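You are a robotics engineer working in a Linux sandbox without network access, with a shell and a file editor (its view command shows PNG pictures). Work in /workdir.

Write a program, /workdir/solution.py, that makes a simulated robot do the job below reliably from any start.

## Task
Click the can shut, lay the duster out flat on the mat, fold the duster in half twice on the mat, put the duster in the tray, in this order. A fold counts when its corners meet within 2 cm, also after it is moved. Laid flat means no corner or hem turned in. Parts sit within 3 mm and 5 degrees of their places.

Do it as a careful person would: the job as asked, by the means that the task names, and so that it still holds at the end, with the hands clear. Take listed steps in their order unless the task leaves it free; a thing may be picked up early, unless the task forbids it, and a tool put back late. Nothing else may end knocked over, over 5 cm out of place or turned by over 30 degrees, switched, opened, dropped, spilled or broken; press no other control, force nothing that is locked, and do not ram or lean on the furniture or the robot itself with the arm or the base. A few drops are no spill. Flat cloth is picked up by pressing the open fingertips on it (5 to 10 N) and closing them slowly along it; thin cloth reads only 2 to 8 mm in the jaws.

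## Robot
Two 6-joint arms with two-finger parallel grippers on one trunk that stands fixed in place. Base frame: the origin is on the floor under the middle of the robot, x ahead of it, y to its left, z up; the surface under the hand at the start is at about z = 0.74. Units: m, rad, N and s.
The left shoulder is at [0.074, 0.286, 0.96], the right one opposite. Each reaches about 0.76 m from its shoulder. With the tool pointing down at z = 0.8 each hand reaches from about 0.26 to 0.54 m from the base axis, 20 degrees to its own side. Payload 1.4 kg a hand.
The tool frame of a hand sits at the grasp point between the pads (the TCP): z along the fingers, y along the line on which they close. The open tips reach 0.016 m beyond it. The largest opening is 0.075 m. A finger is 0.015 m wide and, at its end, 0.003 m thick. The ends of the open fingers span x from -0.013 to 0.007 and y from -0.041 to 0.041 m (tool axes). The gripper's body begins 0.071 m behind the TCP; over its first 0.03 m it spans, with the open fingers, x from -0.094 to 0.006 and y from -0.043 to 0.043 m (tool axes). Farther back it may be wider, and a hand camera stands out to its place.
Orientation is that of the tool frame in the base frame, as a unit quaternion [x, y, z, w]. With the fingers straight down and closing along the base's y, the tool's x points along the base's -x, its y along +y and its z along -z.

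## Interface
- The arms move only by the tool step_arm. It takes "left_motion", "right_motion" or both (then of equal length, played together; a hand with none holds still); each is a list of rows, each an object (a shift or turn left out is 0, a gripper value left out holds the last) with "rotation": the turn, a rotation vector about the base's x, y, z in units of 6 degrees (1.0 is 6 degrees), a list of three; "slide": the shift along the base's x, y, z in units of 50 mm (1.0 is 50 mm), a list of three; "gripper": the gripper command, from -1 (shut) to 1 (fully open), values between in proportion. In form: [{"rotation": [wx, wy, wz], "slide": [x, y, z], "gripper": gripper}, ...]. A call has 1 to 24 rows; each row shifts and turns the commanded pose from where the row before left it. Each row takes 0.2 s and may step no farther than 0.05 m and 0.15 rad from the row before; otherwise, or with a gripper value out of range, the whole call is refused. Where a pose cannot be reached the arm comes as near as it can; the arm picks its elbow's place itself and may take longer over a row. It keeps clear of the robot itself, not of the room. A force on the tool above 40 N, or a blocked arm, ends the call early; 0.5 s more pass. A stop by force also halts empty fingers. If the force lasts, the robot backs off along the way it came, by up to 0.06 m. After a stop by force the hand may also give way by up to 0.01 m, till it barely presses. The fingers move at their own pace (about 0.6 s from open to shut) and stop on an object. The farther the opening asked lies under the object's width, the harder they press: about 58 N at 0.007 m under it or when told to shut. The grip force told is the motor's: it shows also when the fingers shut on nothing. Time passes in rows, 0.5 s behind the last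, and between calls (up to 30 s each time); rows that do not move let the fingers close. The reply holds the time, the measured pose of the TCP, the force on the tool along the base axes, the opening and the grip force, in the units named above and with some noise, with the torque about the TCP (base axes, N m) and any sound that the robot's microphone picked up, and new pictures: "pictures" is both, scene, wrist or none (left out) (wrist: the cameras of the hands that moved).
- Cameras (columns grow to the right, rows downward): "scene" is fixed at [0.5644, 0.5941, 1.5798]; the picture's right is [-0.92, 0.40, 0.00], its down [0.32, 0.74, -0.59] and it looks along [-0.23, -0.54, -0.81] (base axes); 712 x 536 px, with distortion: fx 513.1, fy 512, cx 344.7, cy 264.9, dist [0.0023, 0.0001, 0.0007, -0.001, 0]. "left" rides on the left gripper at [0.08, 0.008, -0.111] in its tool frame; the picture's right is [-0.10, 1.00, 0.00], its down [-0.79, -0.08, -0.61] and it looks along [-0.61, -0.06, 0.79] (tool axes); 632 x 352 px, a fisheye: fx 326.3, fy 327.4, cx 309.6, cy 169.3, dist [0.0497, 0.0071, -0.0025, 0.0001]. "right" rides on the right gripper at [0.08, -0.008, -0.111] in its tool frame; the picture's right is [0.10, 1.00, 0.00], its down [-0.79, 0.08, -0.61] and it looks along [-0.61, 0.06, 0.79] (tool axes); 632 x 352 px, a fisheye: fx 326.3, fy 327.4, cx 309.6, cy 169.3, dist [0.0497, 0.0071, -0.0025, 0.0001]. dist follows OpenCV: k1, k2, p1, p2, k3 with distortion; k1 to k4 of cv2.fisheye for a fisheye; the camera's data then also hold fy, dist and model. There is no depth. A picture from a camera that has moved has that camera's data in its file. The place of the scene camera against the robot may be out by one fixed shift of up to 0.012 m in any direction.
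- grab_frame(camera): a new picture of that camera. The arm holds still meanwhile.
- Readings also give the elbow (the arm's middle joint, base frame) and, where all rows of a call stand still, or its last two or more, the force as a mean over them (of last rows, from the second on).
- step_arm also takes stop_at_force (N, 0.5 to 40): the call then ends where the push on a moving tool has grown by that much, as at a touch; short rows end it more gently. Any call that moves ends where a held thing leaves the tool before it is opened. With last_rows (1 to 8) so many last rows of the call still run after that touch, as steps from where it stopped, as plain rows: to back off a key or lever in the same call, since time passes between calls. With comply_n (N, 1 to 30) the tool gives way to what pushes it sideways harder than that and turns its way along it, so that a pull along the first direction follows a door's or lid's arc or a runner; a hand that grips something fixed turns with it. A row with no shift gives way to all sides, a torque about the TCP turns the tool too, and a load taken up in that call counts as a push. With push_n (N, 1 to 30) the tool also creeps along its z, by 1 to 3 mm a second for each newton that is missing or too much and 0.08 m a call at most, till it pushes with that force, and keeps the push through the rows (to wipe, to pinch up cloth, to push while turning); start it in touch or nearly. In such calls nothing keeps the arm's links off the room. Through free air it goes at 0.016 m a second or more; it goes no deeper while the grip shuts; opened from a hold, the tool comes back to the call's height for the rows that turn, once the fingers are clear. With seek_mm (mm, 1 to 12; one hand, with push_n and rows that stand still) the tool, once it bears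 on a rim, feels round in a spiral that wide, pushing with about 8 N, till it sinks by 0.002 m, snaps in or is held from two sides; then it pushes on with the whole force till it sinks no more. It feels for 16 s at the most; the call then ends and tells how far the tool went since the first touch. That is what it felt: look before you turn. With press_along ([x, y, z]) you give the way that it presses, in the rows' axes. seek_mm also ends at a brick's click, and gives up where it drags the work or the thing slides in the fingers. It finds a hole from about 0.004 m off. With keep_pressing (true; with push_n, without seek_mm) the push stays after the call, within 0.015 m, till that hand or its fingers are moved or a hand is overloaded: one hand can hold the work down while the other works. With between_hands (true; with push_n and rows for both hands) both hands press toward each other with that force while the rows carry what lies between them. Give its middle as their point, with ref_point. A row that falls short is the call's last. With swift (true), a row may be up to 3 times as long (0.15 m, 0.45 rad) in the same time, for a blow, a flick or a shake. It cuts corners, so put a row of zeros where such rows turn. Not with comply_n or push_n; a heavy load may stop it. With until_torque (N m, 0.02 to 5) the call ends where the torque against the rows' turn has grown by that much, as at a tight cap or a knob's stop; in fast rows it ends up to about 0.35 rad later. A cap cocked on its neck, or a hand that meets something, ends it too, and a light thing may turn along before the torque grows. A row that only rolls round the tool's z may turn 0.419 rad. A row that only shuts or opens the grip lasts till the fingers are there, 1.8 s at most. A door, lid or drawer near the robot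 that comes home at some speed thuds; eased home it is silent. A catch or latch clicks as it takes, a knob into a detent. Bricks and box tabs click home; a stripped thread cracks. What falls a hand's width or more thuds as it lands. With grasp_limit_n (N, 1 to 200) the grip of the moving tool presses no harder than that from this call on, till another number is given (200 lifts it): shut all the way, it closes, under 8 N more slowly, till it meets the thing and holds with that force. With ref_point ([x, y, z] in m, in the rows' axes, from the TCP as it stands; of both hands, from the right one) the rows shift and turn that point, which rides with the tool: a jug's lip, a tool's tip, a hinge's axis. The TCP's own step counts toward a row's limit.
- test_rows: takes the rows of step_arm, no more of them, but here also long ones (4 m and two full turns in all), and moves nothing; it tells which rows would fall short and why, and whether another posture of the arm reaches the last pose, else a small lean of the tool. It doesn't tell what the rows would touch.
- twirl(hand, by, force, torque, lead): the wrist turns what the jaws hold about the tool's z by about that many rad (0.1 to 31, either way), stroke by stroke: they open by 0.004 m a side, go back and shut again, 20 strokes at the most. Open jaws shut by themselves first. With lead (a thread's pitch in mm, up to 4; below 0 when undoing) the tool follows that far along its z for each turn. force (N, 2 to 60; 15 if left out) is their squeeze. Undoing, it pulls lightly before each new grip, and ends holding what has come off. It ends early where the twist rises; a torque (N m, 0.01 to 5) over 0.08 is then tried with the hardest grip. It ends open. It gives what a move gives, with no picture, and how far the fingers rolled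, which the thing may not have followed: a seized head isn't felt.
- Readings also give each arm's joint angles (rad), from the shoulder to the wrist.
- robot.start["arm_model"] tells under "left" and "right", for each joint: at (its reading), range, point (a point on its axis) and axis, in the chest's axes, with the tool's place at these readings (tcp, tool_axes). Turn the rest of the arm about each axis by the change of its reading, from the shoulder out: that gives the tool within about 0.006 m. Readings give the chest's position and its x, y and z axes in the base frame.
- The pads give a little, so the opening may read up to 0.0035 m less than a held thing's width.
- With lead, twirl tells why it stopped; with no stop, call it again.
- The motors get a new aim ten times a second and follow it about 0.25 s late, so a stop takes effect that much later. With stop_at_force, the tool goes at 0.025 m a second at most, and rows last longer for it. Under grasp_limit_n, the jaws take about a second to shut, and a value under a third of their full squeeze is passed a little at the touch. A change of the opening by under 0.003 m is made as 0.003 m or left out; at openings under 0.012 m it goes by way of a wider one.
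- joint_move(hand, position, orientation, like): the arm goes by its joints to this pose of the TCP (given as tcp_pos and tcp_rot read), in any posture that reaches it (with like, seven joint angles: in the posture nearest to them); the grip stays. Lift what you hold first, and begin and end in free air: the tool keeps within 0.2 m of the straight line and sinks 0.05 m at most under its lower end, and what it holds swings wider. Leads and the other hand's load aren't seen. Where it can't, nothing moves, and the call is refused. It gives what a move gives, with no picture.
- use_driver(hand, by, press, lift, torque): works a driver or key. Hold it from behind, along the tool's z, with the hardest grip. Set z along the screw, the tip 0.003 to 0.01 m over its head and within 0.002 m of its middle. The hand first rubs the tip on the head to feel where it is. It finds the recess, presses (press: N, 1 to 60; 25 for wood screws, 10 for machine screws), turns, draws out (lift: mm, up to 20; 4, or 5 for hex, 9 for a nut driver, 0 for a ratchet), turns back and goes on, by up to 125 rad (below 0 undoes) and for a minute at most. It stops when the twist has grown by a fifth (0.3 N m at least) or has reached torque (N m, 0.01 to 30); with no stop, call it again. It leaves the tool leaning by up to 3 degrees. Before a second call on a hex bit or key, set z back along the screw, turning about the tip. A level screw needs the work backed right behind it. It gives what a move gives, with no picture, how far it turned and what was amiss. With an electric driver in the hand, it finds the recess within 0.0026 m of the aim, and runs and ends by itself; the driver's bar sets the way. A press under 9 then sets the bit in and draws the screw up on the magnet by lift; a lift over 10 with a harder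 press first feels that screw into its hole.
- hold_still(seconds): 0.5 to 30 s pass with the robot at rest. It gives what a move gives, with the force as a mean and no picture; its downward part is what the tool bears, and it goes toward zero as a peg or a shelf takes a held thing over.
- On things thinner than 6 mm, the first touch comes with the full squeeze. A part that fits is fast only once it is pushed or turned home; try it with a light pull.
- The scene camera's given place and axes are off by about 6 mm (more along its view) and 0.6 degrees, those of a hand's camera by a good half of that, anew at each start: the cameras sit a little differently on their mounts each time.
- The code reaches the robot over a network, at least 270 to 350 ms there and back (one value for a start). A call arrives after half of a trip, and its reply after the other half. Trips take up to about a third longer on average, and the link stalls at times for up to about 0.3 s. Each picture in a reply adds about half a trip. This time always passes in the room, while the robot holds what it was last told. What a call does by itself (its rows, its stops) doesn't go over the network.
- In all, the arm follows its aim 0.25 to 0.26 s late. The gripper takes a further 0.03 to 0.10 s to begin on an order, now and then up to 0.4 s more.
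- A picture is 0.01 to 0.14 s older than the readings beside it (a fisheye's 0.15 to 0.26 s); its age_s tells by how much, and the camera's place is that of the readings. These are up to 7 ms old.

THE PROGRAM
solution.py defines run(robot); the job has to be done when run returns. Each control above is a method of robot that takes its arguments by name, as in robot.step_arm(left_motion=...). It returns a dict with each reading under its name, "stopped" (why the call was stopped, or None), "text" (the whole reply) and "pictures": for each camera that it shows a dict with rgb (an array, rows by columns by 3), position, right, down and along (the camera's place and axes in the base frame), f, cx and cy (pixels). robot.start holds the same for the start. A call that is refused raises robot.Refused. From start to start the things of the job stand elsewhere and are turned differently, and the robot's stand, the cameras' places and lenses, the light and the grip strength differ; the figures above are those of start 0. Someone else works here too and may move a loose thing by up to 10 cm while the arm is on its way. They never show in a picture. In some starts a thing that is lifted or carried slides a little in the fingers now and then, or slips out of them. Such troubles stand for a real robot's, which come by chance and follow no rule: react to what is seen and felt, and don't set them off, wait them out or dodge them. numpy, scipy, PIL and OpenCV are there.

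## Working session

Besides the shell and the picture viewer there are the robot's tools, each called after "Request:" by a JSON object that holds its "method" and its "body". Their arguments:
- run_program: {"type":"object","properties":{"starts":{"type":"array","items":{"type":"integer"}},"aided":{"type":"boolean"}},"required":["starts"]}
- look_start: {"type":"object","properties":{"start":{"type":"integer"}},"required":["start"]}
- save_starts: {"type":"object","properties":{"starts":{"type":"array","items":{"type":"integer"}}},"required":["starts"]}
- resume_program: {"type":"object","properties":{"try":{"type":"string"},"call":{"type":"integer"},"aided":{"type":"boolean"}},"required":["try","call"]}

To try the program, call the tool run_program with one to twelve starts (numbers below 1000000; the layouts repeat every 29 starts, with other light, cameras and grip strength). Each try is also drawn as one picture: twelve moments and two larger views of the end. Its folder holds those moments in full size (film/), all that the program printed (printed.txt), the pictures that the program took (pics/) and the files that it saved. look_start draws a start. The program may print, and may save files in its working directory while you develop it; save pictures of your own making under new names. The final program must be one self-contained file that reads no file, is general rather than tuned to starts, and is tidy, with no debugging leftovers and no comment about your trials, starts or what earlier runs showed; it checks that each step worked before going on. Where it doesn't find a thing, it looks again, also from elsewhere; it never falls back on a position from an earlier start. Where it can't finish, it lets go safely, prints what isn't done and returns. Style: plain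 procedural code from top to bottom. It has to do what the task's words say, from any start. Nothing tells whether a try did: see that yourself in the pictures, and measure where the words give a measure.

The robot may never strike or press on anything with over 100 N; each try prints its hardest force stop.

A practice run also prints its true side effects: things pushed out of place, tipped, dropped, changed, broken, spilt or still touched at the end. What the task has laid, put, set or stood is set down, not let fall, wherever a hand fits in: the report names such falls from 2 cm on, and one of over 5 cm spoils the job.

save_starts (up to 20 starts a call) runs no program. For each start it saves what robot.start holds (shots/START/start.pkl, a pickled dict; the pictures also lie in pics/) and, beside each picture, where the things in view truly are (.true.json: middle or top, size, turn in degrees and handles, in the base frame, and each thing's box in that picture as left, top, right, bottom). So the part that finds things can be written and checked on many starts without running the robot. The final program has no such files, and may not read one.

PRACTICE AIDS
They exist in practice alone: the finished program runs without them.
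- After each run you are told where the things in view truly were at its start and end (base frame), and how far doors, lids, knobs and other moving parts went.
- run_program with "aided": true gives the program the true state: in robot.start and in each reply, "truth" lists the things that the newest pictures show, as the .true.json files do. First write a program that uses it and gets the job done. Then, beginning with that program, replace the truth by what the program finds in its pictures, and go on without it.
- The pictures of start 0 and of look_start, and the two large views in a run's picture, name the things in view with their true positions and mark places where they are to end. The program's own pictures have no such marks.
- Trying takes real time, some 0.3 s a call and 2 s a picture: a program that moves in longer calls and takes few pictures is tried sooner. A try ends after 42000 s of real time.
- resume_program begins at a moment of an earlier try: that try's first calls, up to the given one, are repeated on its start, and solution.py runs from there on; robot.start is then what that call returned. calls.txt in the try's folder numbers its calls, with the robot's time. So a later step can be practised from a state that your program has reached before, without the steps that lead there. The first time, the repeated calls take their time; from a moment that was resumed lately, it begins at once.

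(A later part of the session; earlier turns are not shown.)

View /workdir/tmp/a.png

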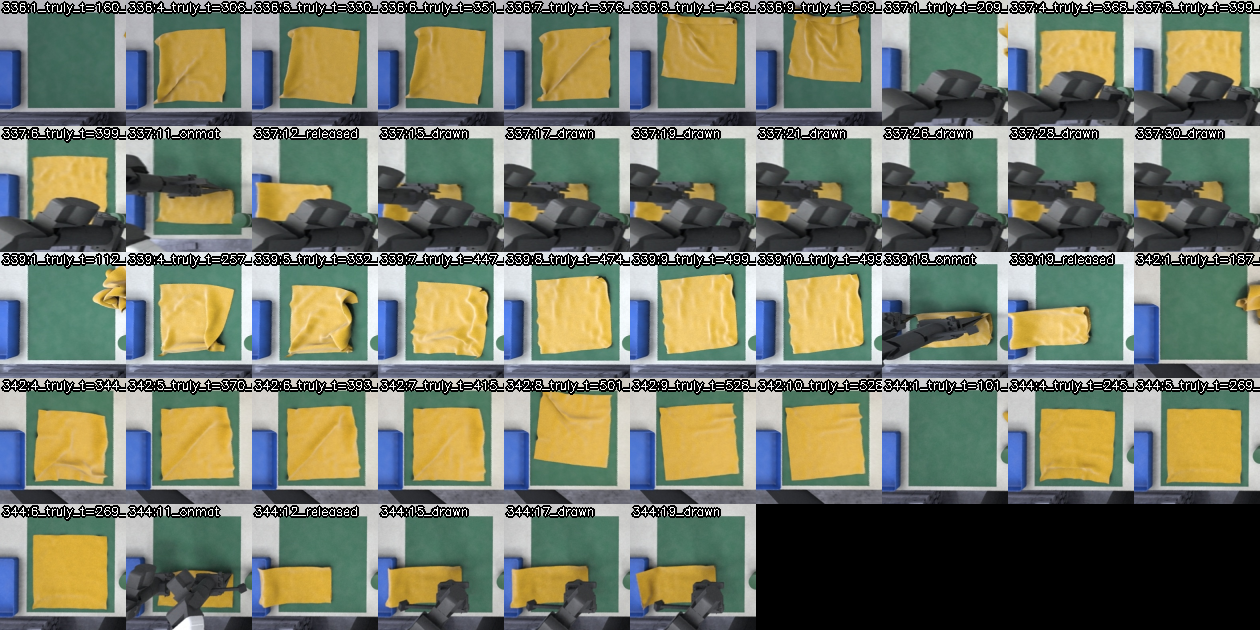

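```bash
cd /workdir/dev; wc -l *.py | tail -30; cat main.py; cat tray.py
```

```text
    18 t4.py
     9 t5.py
     8 t6.py
    12 t7.py
     9 t8.py
    16 t9.py
     7 tg.py
   119 things.py
    22 tipv.py
    15 tl.py
     9 tops.py
    66 tray.py
    15 tv.py
    10 tw.py
    20 typ.py
    20 ud.py
    22 un.py
    18 und.py
    18 uv.py
     1 v.py
    51 vis0.py
     9 w2.py
     9 wf.py
     9 wg.py
     6 wv.py
     6 ww.py
    99 x.py
     6 x0.py
    10 zv.py
  5611 total


# ---------------------------------------------------------------- the job

STEPS = ("click the can shut", "lay the duster out flat", "fold the duster in half twice", "put the duster in the tray")
ROUNDS = 10


def fold_and_stow():
    """One go at the duster, from however it lies. The number of steps that are done is kept up to date."""
    S["done"], four = 1, lay_flat()
    mark("flat %s" % bool(four)) #dbg
    if four is None:
        return
    S["done"] = 2
    clear_mat()
    if not fold_once(four):
        return
    mark("once") #dbg
    if not fold_again():
        return
    for attempt in range(3):
        four = square_corners(find_duster()[0])
        if four is None or not corners_meet("right", four, 0.007, MEET + 0.003):
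            S["done"] = 2
            return
        S["done"], four = 3, square_corners(find_duster()[0]) or four
        mark("twice") #dbg
        if stow(four, attempt):
            mark("stowed") #dbg
            S["done"] = 4 if lies_in_tray() else 2
            return


def do_job():
    if not (survey() and close_can()):
        return
    mark("can") #dbg
    S["done"] = 1
    for _ in range(ROUNDS):
        slide_can()
        park()
        clear_mat()
        mark("tray") #dbg
        if "tray" in S:
            if "doubled" in S:
                unfold()
            fold_and_stow()
        set_down()
        if S["done"] == len(STEPS) or out_of_time():
            break
    if "tray_home" in S and not move_tray(lambda tray: S["tray_home"], 0.015):
        print("The tray is not back where it stood.")
    pairs("home") #dbg


def run(robot):
    begin(robot)
    setup() #dbg
    try:
        do_job()
    except robot.Refused as refusal:
        print("The robot refused a move:", refusal)
        for hand in HANDS:
            restart(hand)
        if S["done"] == 0 and "lid_from" in S:
            put_lid_down("right")
        set_down()
    missing = STEPS[S["done"]:]
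    print("Not done: " + ", ".join(missing) + "." if missing else "The job is done.")


# ---------------------------------------------------------------- the tray

def wall_grip(tray, wall, along, flip, lean):
    """The hand's pose on one of the tray's walls."""
    middle, turn = tray
    xy = middle + (TRAY_SIDE / 2 - 0.003) * direction(turn + wall) + along * direction(turn + wall + 90)
    return above(xy, 0.013), tool(turn + wall + flip, lean)


def slide_tray(tray, goal):
    """Slide the tray by one wall; gives the hand's poses at the start and the end, or None."""
    hand = "left"
    goal = goal[0], tray[1] + wrap(goal[1] - tray[1], 90)

    def cost(choice):
        poses = [wall_grip(place, *choice) for place in (tray, goal)]
        return (abs(choice[1]) * 10 + abs(choice[3]) / 20 + 30 * max(0, 0.3 - min(margin(hand, *p) for p in poses))
                + sum(abs(wrap(heading(-R[:, 0]) - heading(p - shoulder(hand)))) / 180 for p, R in poses))

    choice = min(((wall, along, flip, lean) for wall in (0, 90, 180, 270) for along in (-0.06, 0, 0.06)
                  for flip in (-90, 90) for lean in (0, 10, 20)), key=cost)
    p, R = wall_grip(tray, *choice)
    travel({hand: (p + 0.035 * UP, R)}, widths={hand: 0.045})
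    settle({hand: (p + 0.03 * UP, R)}, 0.004)
    if not (shift([hand], -0.028 * UP, 0.005, stop_at_force=8) and settle({hand: (p, R)}, 0.003)):
        return None
    grip([hand], [0], grasp_limit_n=25)
    if not 0.0015 < opening(hand) < 0.012:
        return None
    before, off = pose(hand), aim(hand)[0] - pose(hand)[0]
    rows = int(max(length(goal[0] - tray[0]) / 0.015, abs(goal[1] - tray[1]) / 4)) + 1
    path = [wall_grip((tray[0] + t * (goal[0] - tray[0]), tray[1] + t * (goal[1] - tray[1])), *choice) for t in np.arange(1, rows + 1) / rows]
    play({hand: [(q + off * UP, Q) for q, Q in path] + [None] * 2})
    settle({hand: path[-1]}, 0.004, 1)
    return before, pose(hand)


def move_tray(goal, tolerance):
    """Bring the tray to a place, looking after each slide. The place that it came from is kept."""
    slid = None
    for attempt in range(5):
        tray = search_tray()
        if tray is None:
            park()
            continue
        if slid and "tray_home" not in S:
            (p0, R0), (p1, R1) = slid
            back = R0 @ R1.T
            S["tray_home"] = p0[:2] + back[:2, :2] @ (tray[0] - p1[:2]), tray[1] + heading(back[:, 0])
        S["tray"], place = tray, goal(tray)
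        if length(place[0] - tray[0]) < tolerance and abs(wrap(place[1] - tray[1], 90)) < 6:
            return True
        if attempt < 4:
            slid = slide_tray(tray, place)
            grip(["left"], [0.045] * 2, grasp_limit_n=200)
            shift(["left"], 0.06 * UP, 0.02)
            park()
    return False


def clear_mat(ahead=0.0, turned=0.0):
    """Slide the tray off the mat, to its left."""
    x, y, turn, _, half = S["mat"]
    return move_tray(lambda tray: (np.array([0.385 + ahead, y + half + 0.142]), np.degrees(turn) + turned), 0.012 + ahead / 10)
```

```bash
cd /workdir/dev; cat fold.py
```

```text
# ---------------------------------------------------------------- folding

MEET = 0.02
STRIP = 0.286


def hem_ends(view, ends, yaw):
    """A hem's two corners, found near where they are expected, and the place on the hem midway between them."""
    middle = np.mean(ends, axis=0)
    parts = duster_borders(view, middle, 0.19)
    found = [outermost(parts, heading(tip - middle - HEM / 2 * direction(yaw)), tip, 0.035) for tip in ends]
    print(" ends", [c and (round(c["angle"]), round(c["blunt"] * 1000)) for c in found]) #dbg
    ends = np.array([corner["tip"] if corner else tip for corner, tip in zip(found, ends)])
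    middle = ends.mean(0)
    hem = outermost(parts, yaw + 180, middle, 0.02)
    return ends, middle + ((hem["point"] - middle) @ direction(yaw) if hem else 0) * direction(yaw)


def take_side(hand, near, far):
    """Pinch a side hem midway between its corners; if they then lie unequally far from the fingers, smooth it and pinch anew."""
    along, ends, back = unit(far - near), (near, far), 0.003
    yaw = heading(along) - 90 * SIDE[hand]
    for inside, width in ((0.006, 0.046), (0.008, 0.046), (0.012, 0.052)):
        spot = np.mean(ends, axis=0)
        view = hover(hand, spot + 0.03 * direction(yaw), posed(hand, above(spot, 0.12), yaw)[1], 0.13)
        ends, spot = hem_ends(view, ends, yaw)
        t = side_truth(view, hand, "side", spot, yaw) #dbg
        spot = spot + inside * direction(yaw) - back * along
        R = posed(hand, above(spot, 0), yaw)[1]
        travel({hand: (above(spot, 0.04), R)}, 0.08, {hand: width})
        if pinch(hand, spot, R, width):
            shift([hand], 0.01 * UP, rest=2, pictures="wrist")
            drawn, _ = hem_ends(hand_view(hand), ends + width / 2 * np.array([along, -along]), yaw)
            surplus = 2 * (pose(hand)[0][:2] - drawn.mean(0)) @ along
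            u = side_truth(views(False)[hand], hand, "drawn", pose(hand)[0][:2], yaw); print(" middle %s got %.0f surplus %.0f:%.0f" % (hand[0], (S["pinched"] - t) @ along * 1000, surplus * 1000, 2000 * (pose(hand)[0][:2] - u) @ along)) #dbg
            if -0.0115 < surplus < 0.0085:
                return True
            back = 0.003 + np.clip(surplus / 8, -0.004, 0.004)
            move({hand: (above(aim(hand)[0], 0.008), R)}, 0.012)
            press([hand], 0, 5, **PRESS)
            grip([hand], width * np.array([0.2, 0.4, 0.6, 0.8, 1, 1, 1]), **PRESS)
    return False


def check_corner(hand, corner, inward, level):
    """Look closely at a folded corner; gives its tip and how far apart its layers end."""
    spot = corner + 0.03 * direction(inward)
    view = hover(hand, spot, posed(hand, above(spot, 0.08), inward)[1], 0.072 + level)
    keep_view(view, hand, sys._getframe(1).f_code.co_name, *layer_gap(view, corner, inward, level), inward, level) #dbg
    return layer_gap(view, corner, inward, level)


def corners_meet(hand, four, level, within):
    """Whether the duster's own four corners, which lie at the near right of its outline, meet."""
    return check_corner(hand, four[0]["tip"], heading(four[2]["tip"] - four[0]["tip"]), level)[1] < within


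def lay_strip(start, span, step):
    """Let the doubled duster hang from both hands and draw it flat away from the robot, the left hand ending a step higher."""
    sweep(start, 0, span, [(-0.07, 0.2)], 90)
    sweep(start, 0, span, [(-0.065, 0.165), (-0.005, 0.115), (0.07, 0.05), (0.125, step + 0.016)], 90)
    goals = {hand: (p + (step * (hand == "left") + 0.014 * length(R[:2, 2])) * UP, R)
             for hand, (p, R) in side_by_side(start + [0.13, 0], 0, span - step / 4, 0.009, 90).items()}
    move(goals, 0.012, rest=3)
    return settle(goals, 0.003, 1, loose=0.015) and holding(HANDS)


def fold_once(four):
    """Lift the duster by the middles of its side hems and lay it doubled on the mat; then shift its left end onto the tray's rim."""
    if not (take_side("right", four[0]["tip"], four[1]["tip"]) and take_side("left", four[3]["tip"], four[2]["tip"])):
        set_down()
        steer(four, 90, 0)
        return False
    span = min(length((pose("left")[0] - pose("right")[0])[:2]), HEM - 0.016) - 0.003
    on_rim = S["tray"][0] + [-0.078, 0.04 - TRAY_INSIDE / 2 - STRIP / 2]
    sweep(between_hands(), 0, span, [(0.0, 0.06), (0.0, 0.2)], 90)
    if not lay_strip(np.array([on_rim[0], S["mat"][1]]), span, 0.0):
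        return False
    pairs("onmat") #dbg
    sweep(between_hands(), 0, span, [(-0.02, 0.06), (-0.09, 0.2)], 90)
    if not lay_strip(on_rim, span, TRAY_HEIGHT - 0.004):
        return False
    shift(HANDS, 0.002 * UP, widths={hand: 0.016 for hand in HANDS}, rest=3)
    move({hand: reaching(hand, aim(hand)[0] + [0.036, 0, 0.002], aim(hand)[1]) for hand in HANDS}, 0.008, rest=1)
    release(HANDS)
    park()
    S["doubled"] = -135
    pairs("released") #dbg
    gap = check_corner("right", on_rim + [0.012, -STRIP / 2], 45, 0.003)[1]
    park(["right"])
    return gap < MEET


def find_end(spot, inward, level):
    """Look at an end of the folded duster from above; gives its right and left corners, seen from outside."""
    view = hover("left", spot - [0.035, 0], posed("left", above(spot, 0.1), 0)[1], 0.13, OPEN)
    ends = []
    for side in (-1, 1):
        near = spot + side * HEM / 4 * direction(inward + 90)
        tips = [c["tip"] for c in corners_in(view, spot, 0.14, level) if abs(wrap(c["inward"] - inward + 45 * side)) < 30
                and 55 < c["angle"] < 125 and max(c["hems"]) > 0.02 and length(c["tip"] - near) < 0.06]
        ends.append(min(tips, key=lambda tip: tip @ direction(inward - 45 * side), default=near))
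        print(" end", len(tips), ends[-1], ends[-1] - near) #dbg
    film("left", "end") #dbg
    return ends


def overhang(rim, turn, x):
    """How far the strip's end reaches over the tray's rim. It is seen slantwise from above the tray, so that a droop adds to it."""
    spot = rim + [-0.045, 0.16]
    view = hover("left", spot, posed("left", above(spot, 0.1), 0)[1], 0.13, 0.02)
    grid, log, seen = overhead(view, rim, 0.11, TRAY_HEIGHT, 0.001)
    depth, rows = (grid - rim) @ direction(turn + 90), grid[:, 0, 0]
    edge = np.where(tidy(colour(log, "blue") & seen), depth, 0.004).min(1)
    hem = np.where(tidy(colour(log, "yellow") & seen), depth, -0.02).max(1)
    print(" faces edge %.0f %.0f hem" % (edge[:40].min() * 1000, edge[-40:].min() * 1000), np.round(hem[::20] * 1000)) #dbg
    return np.median(hem[np.argsort(np.abs(rows - x))[:50]]) - np.interp(x, rows[[15, -15]], (edge[:40].min(), edge[-40:].min()))


def draw_back(hand, spot, by):
    """Press on the duster and slide it so far to the right."""
    if stand({hand: posed(hand, above(spot, 0.003), -90)}, 0.05) and press([hand], 0.05, 9, **PRESS):
        goal = pose(hand)[0] - [0, by, 0]
        for _ in range(4):
            shift([hand], (goal - pose(hand)[0]) * [1, 1, 0], 0.005, rest=1, **PRESS)
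    move({hand: (np.r_[pose(hand)[0][:2], aim(hand)[0][2]], aim(hand)[1])}, 0.02)
    shift([hand], 0.06 * UP, 0.02)


def leaning(hand, tip, yaw, way, lean, slant=25):
    """A pose with the fingers slanting along a hem, and leaning back from the way across it by as much of lean as the arm can."""
    return easiest(hand, tip, (tilted(tool(yaw, slant), way, share * lean) for share in np.arange(1, 0, -0.08)))


def take_faces(hand, spot, way):
    """Lean over the tray, pass one finger under the hem that stands over its rim, raise it and shut on both layers."""
    p, R = leaning(hand, above(spot, TRAY_HEIGHT + 0.003), heading(way) + 90, way, 58)
    width, back = 0.044, np.r_[-0.026 * way, 0]
    under = above(spot, 0.011) - width / 2 * R[:, 1]
    travel({hand: (under + back + 0.025 * UP, R)}, 0.1, {hand: width})
    move({hand: (under + back + 0.004 * UP, R)}, 0.01, rest=1)
    settle({hand: (under + back, R)}, 0.003)
    shift([hand], -back, 0.008, rest=1)
    film(hand, "astride") #dbg
    goal = aim(hand)[0] + p - pose(hand)[0], aim(hand)[1]
    play({hand: line(hand, aim(hand), goal, rows=4) + [None]}, {hand: [width, 0.036, 0.026, 0.016]})
    settle({hand: (p, R)})
    if shut([hand], 2) and opening(hand) > 0.00185:
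        print(" faces o %.1f" % (opening(hand) * 1000)); film(hand, "shut") #dbg
        return True
    print(" faces MISS o %.1f" % (opening(hand) * 1000)) #dbg
    release([hand], width)
    return False


def carry_hem(hand, start, way, stops, **options):
    """Carry a hem that is held by its faces through stops: each a way from the start, a height and the hand's lean and slant."""
    path = [aim(hand)]
    for ahead, level, lean, slant in stops:
        path += line(hand, path[-1], leaning(hand, above(start + ahead * way, level), 2 * heading(way) + 180, way, lean, slant), 0.018)
    play({hand: path + [None] * 2}, **options)


def slip_out(hand, way):
    """Open the fingers a little and draw them off the hem."""
    grip([hand], [0.014] * 3)
    p, R = aim(hand)
    move({hand: reaching(hand, p + np.r_[0.025 * way, 0.008], R)}, 0.008)
    move({hand: reaching(hand, p + np.r_[0.025 * way, 0.06], tilted(R, way, 30))})


def lift_end(hand, start, way):
    """Lift the held end off the rim; if a layer stays lying there, lay it back."""
    rise = [(0.0, TRAY_HEIGHT + 0.005, 58, 25), (0.01, 0.055, 40, 10), (0.05, 0.07, 17, 0), (0.09, 0.07, 0, -2)]
    carry_hem(hand, start, way, rise[1:], pictures="wrist")
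    _, log, seen = overhead(hand_view(hand), start + 0.008 * way, 0.012, 0.02, 0.002)
    print(" faces behind %.2f/%.2f" % (colour(log, "yellow").mean(), seen.mean())); film(hand, "lift"); pairs("lifted") #dbg
    if holding([hand]) and (colour(log, "yellow") & seen).mean() < 0.15:
        return True
    carry_hem(hand, start, way, rise[::-1])
    slip_out(hand, -way)
    return False


def fold_again():
    """Slide the strip back till its left end stands stiffly over the tray's rim, take that end by its faces and lay it on the right one."""
    hand, (middle, turn), stiff = "left", S["tray"], 0.03
    rim = middle + (TRAY_SIDE + TRAY_INSIDE) / 4 * direction(turn - 90)
    for _ in range(10):
        b, a = find_end(rim - [0, 0.255], 90, 0.004)
        over, slack = overhang(rim, turn, a[0] + 0.04), (a[1] + b[1]) / 2 - rim[1] + 0.26
        print(" faces over %.0f slack %.0f/%.0f" % (over * 1000, slack * 1000, (b[1] - a[1]) * 1000)) #dbg
        if over < 0.002:
            return False
        if over > stiff:
            draw_back(hand, a + [0.08, 0.025], 0.005 + max(0.0035, min(slack, 2 * (over - stiff))))
            pairs("drawn") #dbg
            continue
        way = unit(a + [0.006, 0] - find_end(rim + [0, 0.012], -90, 0.027)[0])
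        if take_faces(hand, rim + [a[0] - STRIP * way[0] + 0.041 - rim[0], 0.0055], direction(-90)):
            start = pose(hand)[0][:2]
            if lift_end(hand, start, way):
                break
        stiff = max(over - 0.003, 0.02)
    else:
        return False
    far = (a - start) @ way - 0.3 * over
    carry_hem(hand, start, way, [(0.13, 0.065, -17, -2), (far - 0.06, 0.053, -32, 8), (far - 0.015, 0.025, -38, 25)])
    settle({hand: (above(start + far * way, 0.014), aim(hand)[1])}, 0.002, 2)
    film(hand, "coming"); pairs("coming") #dbg
    carried = holding([hand])
    slip_out(hand, way)
    film(hand, "free"); pairs("free") #dbg
    return carried


def unfold():
    """If the duster lies folded once, draw it onto the mat, take its top layer near both corners and lay it out again."""
    for _ in range(3):
        border, _ = find_duster()
        four, sides = four_corners(border)
        print(" side U%.2f" % area_of(border), sides); report(" truly t=%.0f" % S["reply"]["time"]) #dbg
        if not (0.4 < area_of(border) < 0.56 and np.ptp(border[:, 0]) < 0.2 and sides[0] > 0.24):
            return
        over = border[:, 1].min() - S["mat"][1] + HEM / 2
        if over < 0.04:
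            break
        draw_back("left", four[0]["point"] + [0.07, 0.045], over)
    else:
        return
    hem = unit(four[3]["point"] - four[0]["point"])
    for hand, corner in (("right", four[0]), ("left", four[3])):
        spot = border[np.argmin(np.linalg.norm(border - corner["point"] + 0.035 * SIDE[hand] * hem, axis=1))]
        R = posed(hand, above(spot, 0), heading(hem) - 90 - 20 * SIDE[hand])[1]
        travel({hand: (above(spot + [0.02, 0], 0.05), R)}, 0.1, {hand: 0.044})
        if not any(pinch(hand, spot + [inside, 0], R, 0.044, 0.01) for inside in (0.02, 0.028, 0.036)):
            return
    lay_out(min(sides[0], STRIP) - 0.075)


def square_corners(border, face=0.0, longest=0.19):
    """An outline's corners if it is that of the duster folded twice, else None."""
    print("square? %.3f" % area_of(border), np.array(cv2.minAreaRect(border.astype(np.float32))[1]) if len(border) else [0]); pairs(" truly") #dbg
    if 0.21 < area_of(border) < 0.3 and all(0.13 < side < longest for side in cv2.minAreaRect(border.astype(np.float32))[1]):
        return four_corners(border, face)[0]
    return None


def scoop(hand, spot, yaw, width):
    """One finger pins the layers down; the other slides along the mat and pushes their edge up into a ridge against it."""
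    way, push = direction(yaw - 90), dict(PRESS, push_n=9.5)
    middle = spot + (width / 2 - 0.006) * way
    upright = posed(hand, above(middle, 0), yaw, most=40)[1]

    def astride(gap):
        return tilted(upright, way, np.degrees(0.0024 / max(gap + 0.003, 0.025)) + 1.1)

    travel({hand: (above(middle - 0.006 * way, 0.046), astride(width))}, 0.06, {hand: width})
    if not (lower(hand, above(middle, 0.011), astride(width)) and press([hand], width, 7, **push)):
        return False
    film(hand, "r%.1f" % np.degrees(pose(hand)[1][2, 1])); trace = ["slid %.0f" % (length(middle - pose(hand)[0][:2]) * 1000)] #dbg
    middle = pose(hand)[0][:2]
    for gap in np.linspace(width, 0, 6)[1:]:
        ahead = middle + (width - max(gap, 0.006)) / 2 * way - pose(hand)[0][:2]
        goal = aim(hand)[0] + np.r_[ahead, 0], astride(gap) @ pose(hand)[1].T @ aim(hand)[1]
        if not play({hand: line(hand, aim(hand), goal, rows=2)}, {hand: [gap + width / 10, gap]}, **push):
            grip([hand], [opening(hand)] * 4, **push)
            trace.append("STOP") #dbg
    shut([hand], 1)
    print(" scoop", *trace, "o %.1f" % (opening(hand) * 1000)); film(hand, "o%.1f" % (opening(hand) * 1000)) #dbg
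    return holding([hand])


def stow(four, attempt):
    """Turn the tray toward the folded duster, take that by its closed corner, where all layers pull alike, and draw it over the rim."""
    hand, width = "left", (0.047, 0.052, 0.047)[attempt]
    clear_mat(0.08, 23)
    face, spot = heading(four[2]["tip"] - four[0]["tip"]), four[2]["point"]
    view = hover(hand, spot + 0.02 * direction(face - 90), posed(hand, above(spot, 0), face - 90, most=40)[1], 0.08)
    corner = outermost(duster_borders(view, spot, 0.1, 0.005), face, spot, 0.04)
    if corner is None or not scoop(hand, corner["point"], face - 90, width):
        return False
    pairs("scooped") #dbg
    if opening(hand) < (0.0028, 0.0024, 0.0015)[attempt]:
        release([hand], 0.04)
        return False
    carry(hand, pose(hand)[0][:2], direction(face), face - 90, [(0.0, 0.03), (0.01, 0.045)])
    middle, face = S["tray"][0], S["tray"][1] + 45
    carry(hand, middle, direction(face), face - 90, [(-0.11, 0.075), (-0.06, 0.09), (0.01, 0.09)])
    pairs("rim") #dbg
    if not holding([hand]):
        return False
    carry(hand, middle, direction(face), face - 90, [(0.04, 0.03), (0.058, 0.01)])
    release([hand], 0.04)
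    return True


def lies_in_tray():
    """Whether the duster lies in the tray with its corners together. Layers that have slid apart unseen show in a longer side."""
    set_down()
    middle, turn = S["tray"]
    four = square_corners(duster_border(overlook("left", middle, 0.2), middle, 0.19, 0.01)[0], turn, 0.165)
    return four is not None and length((four[0]["tip"] + four[2]["tip"]) / 2 - middle) < 0.035 and corners_meet("left", four, 0.012, MEET)
```

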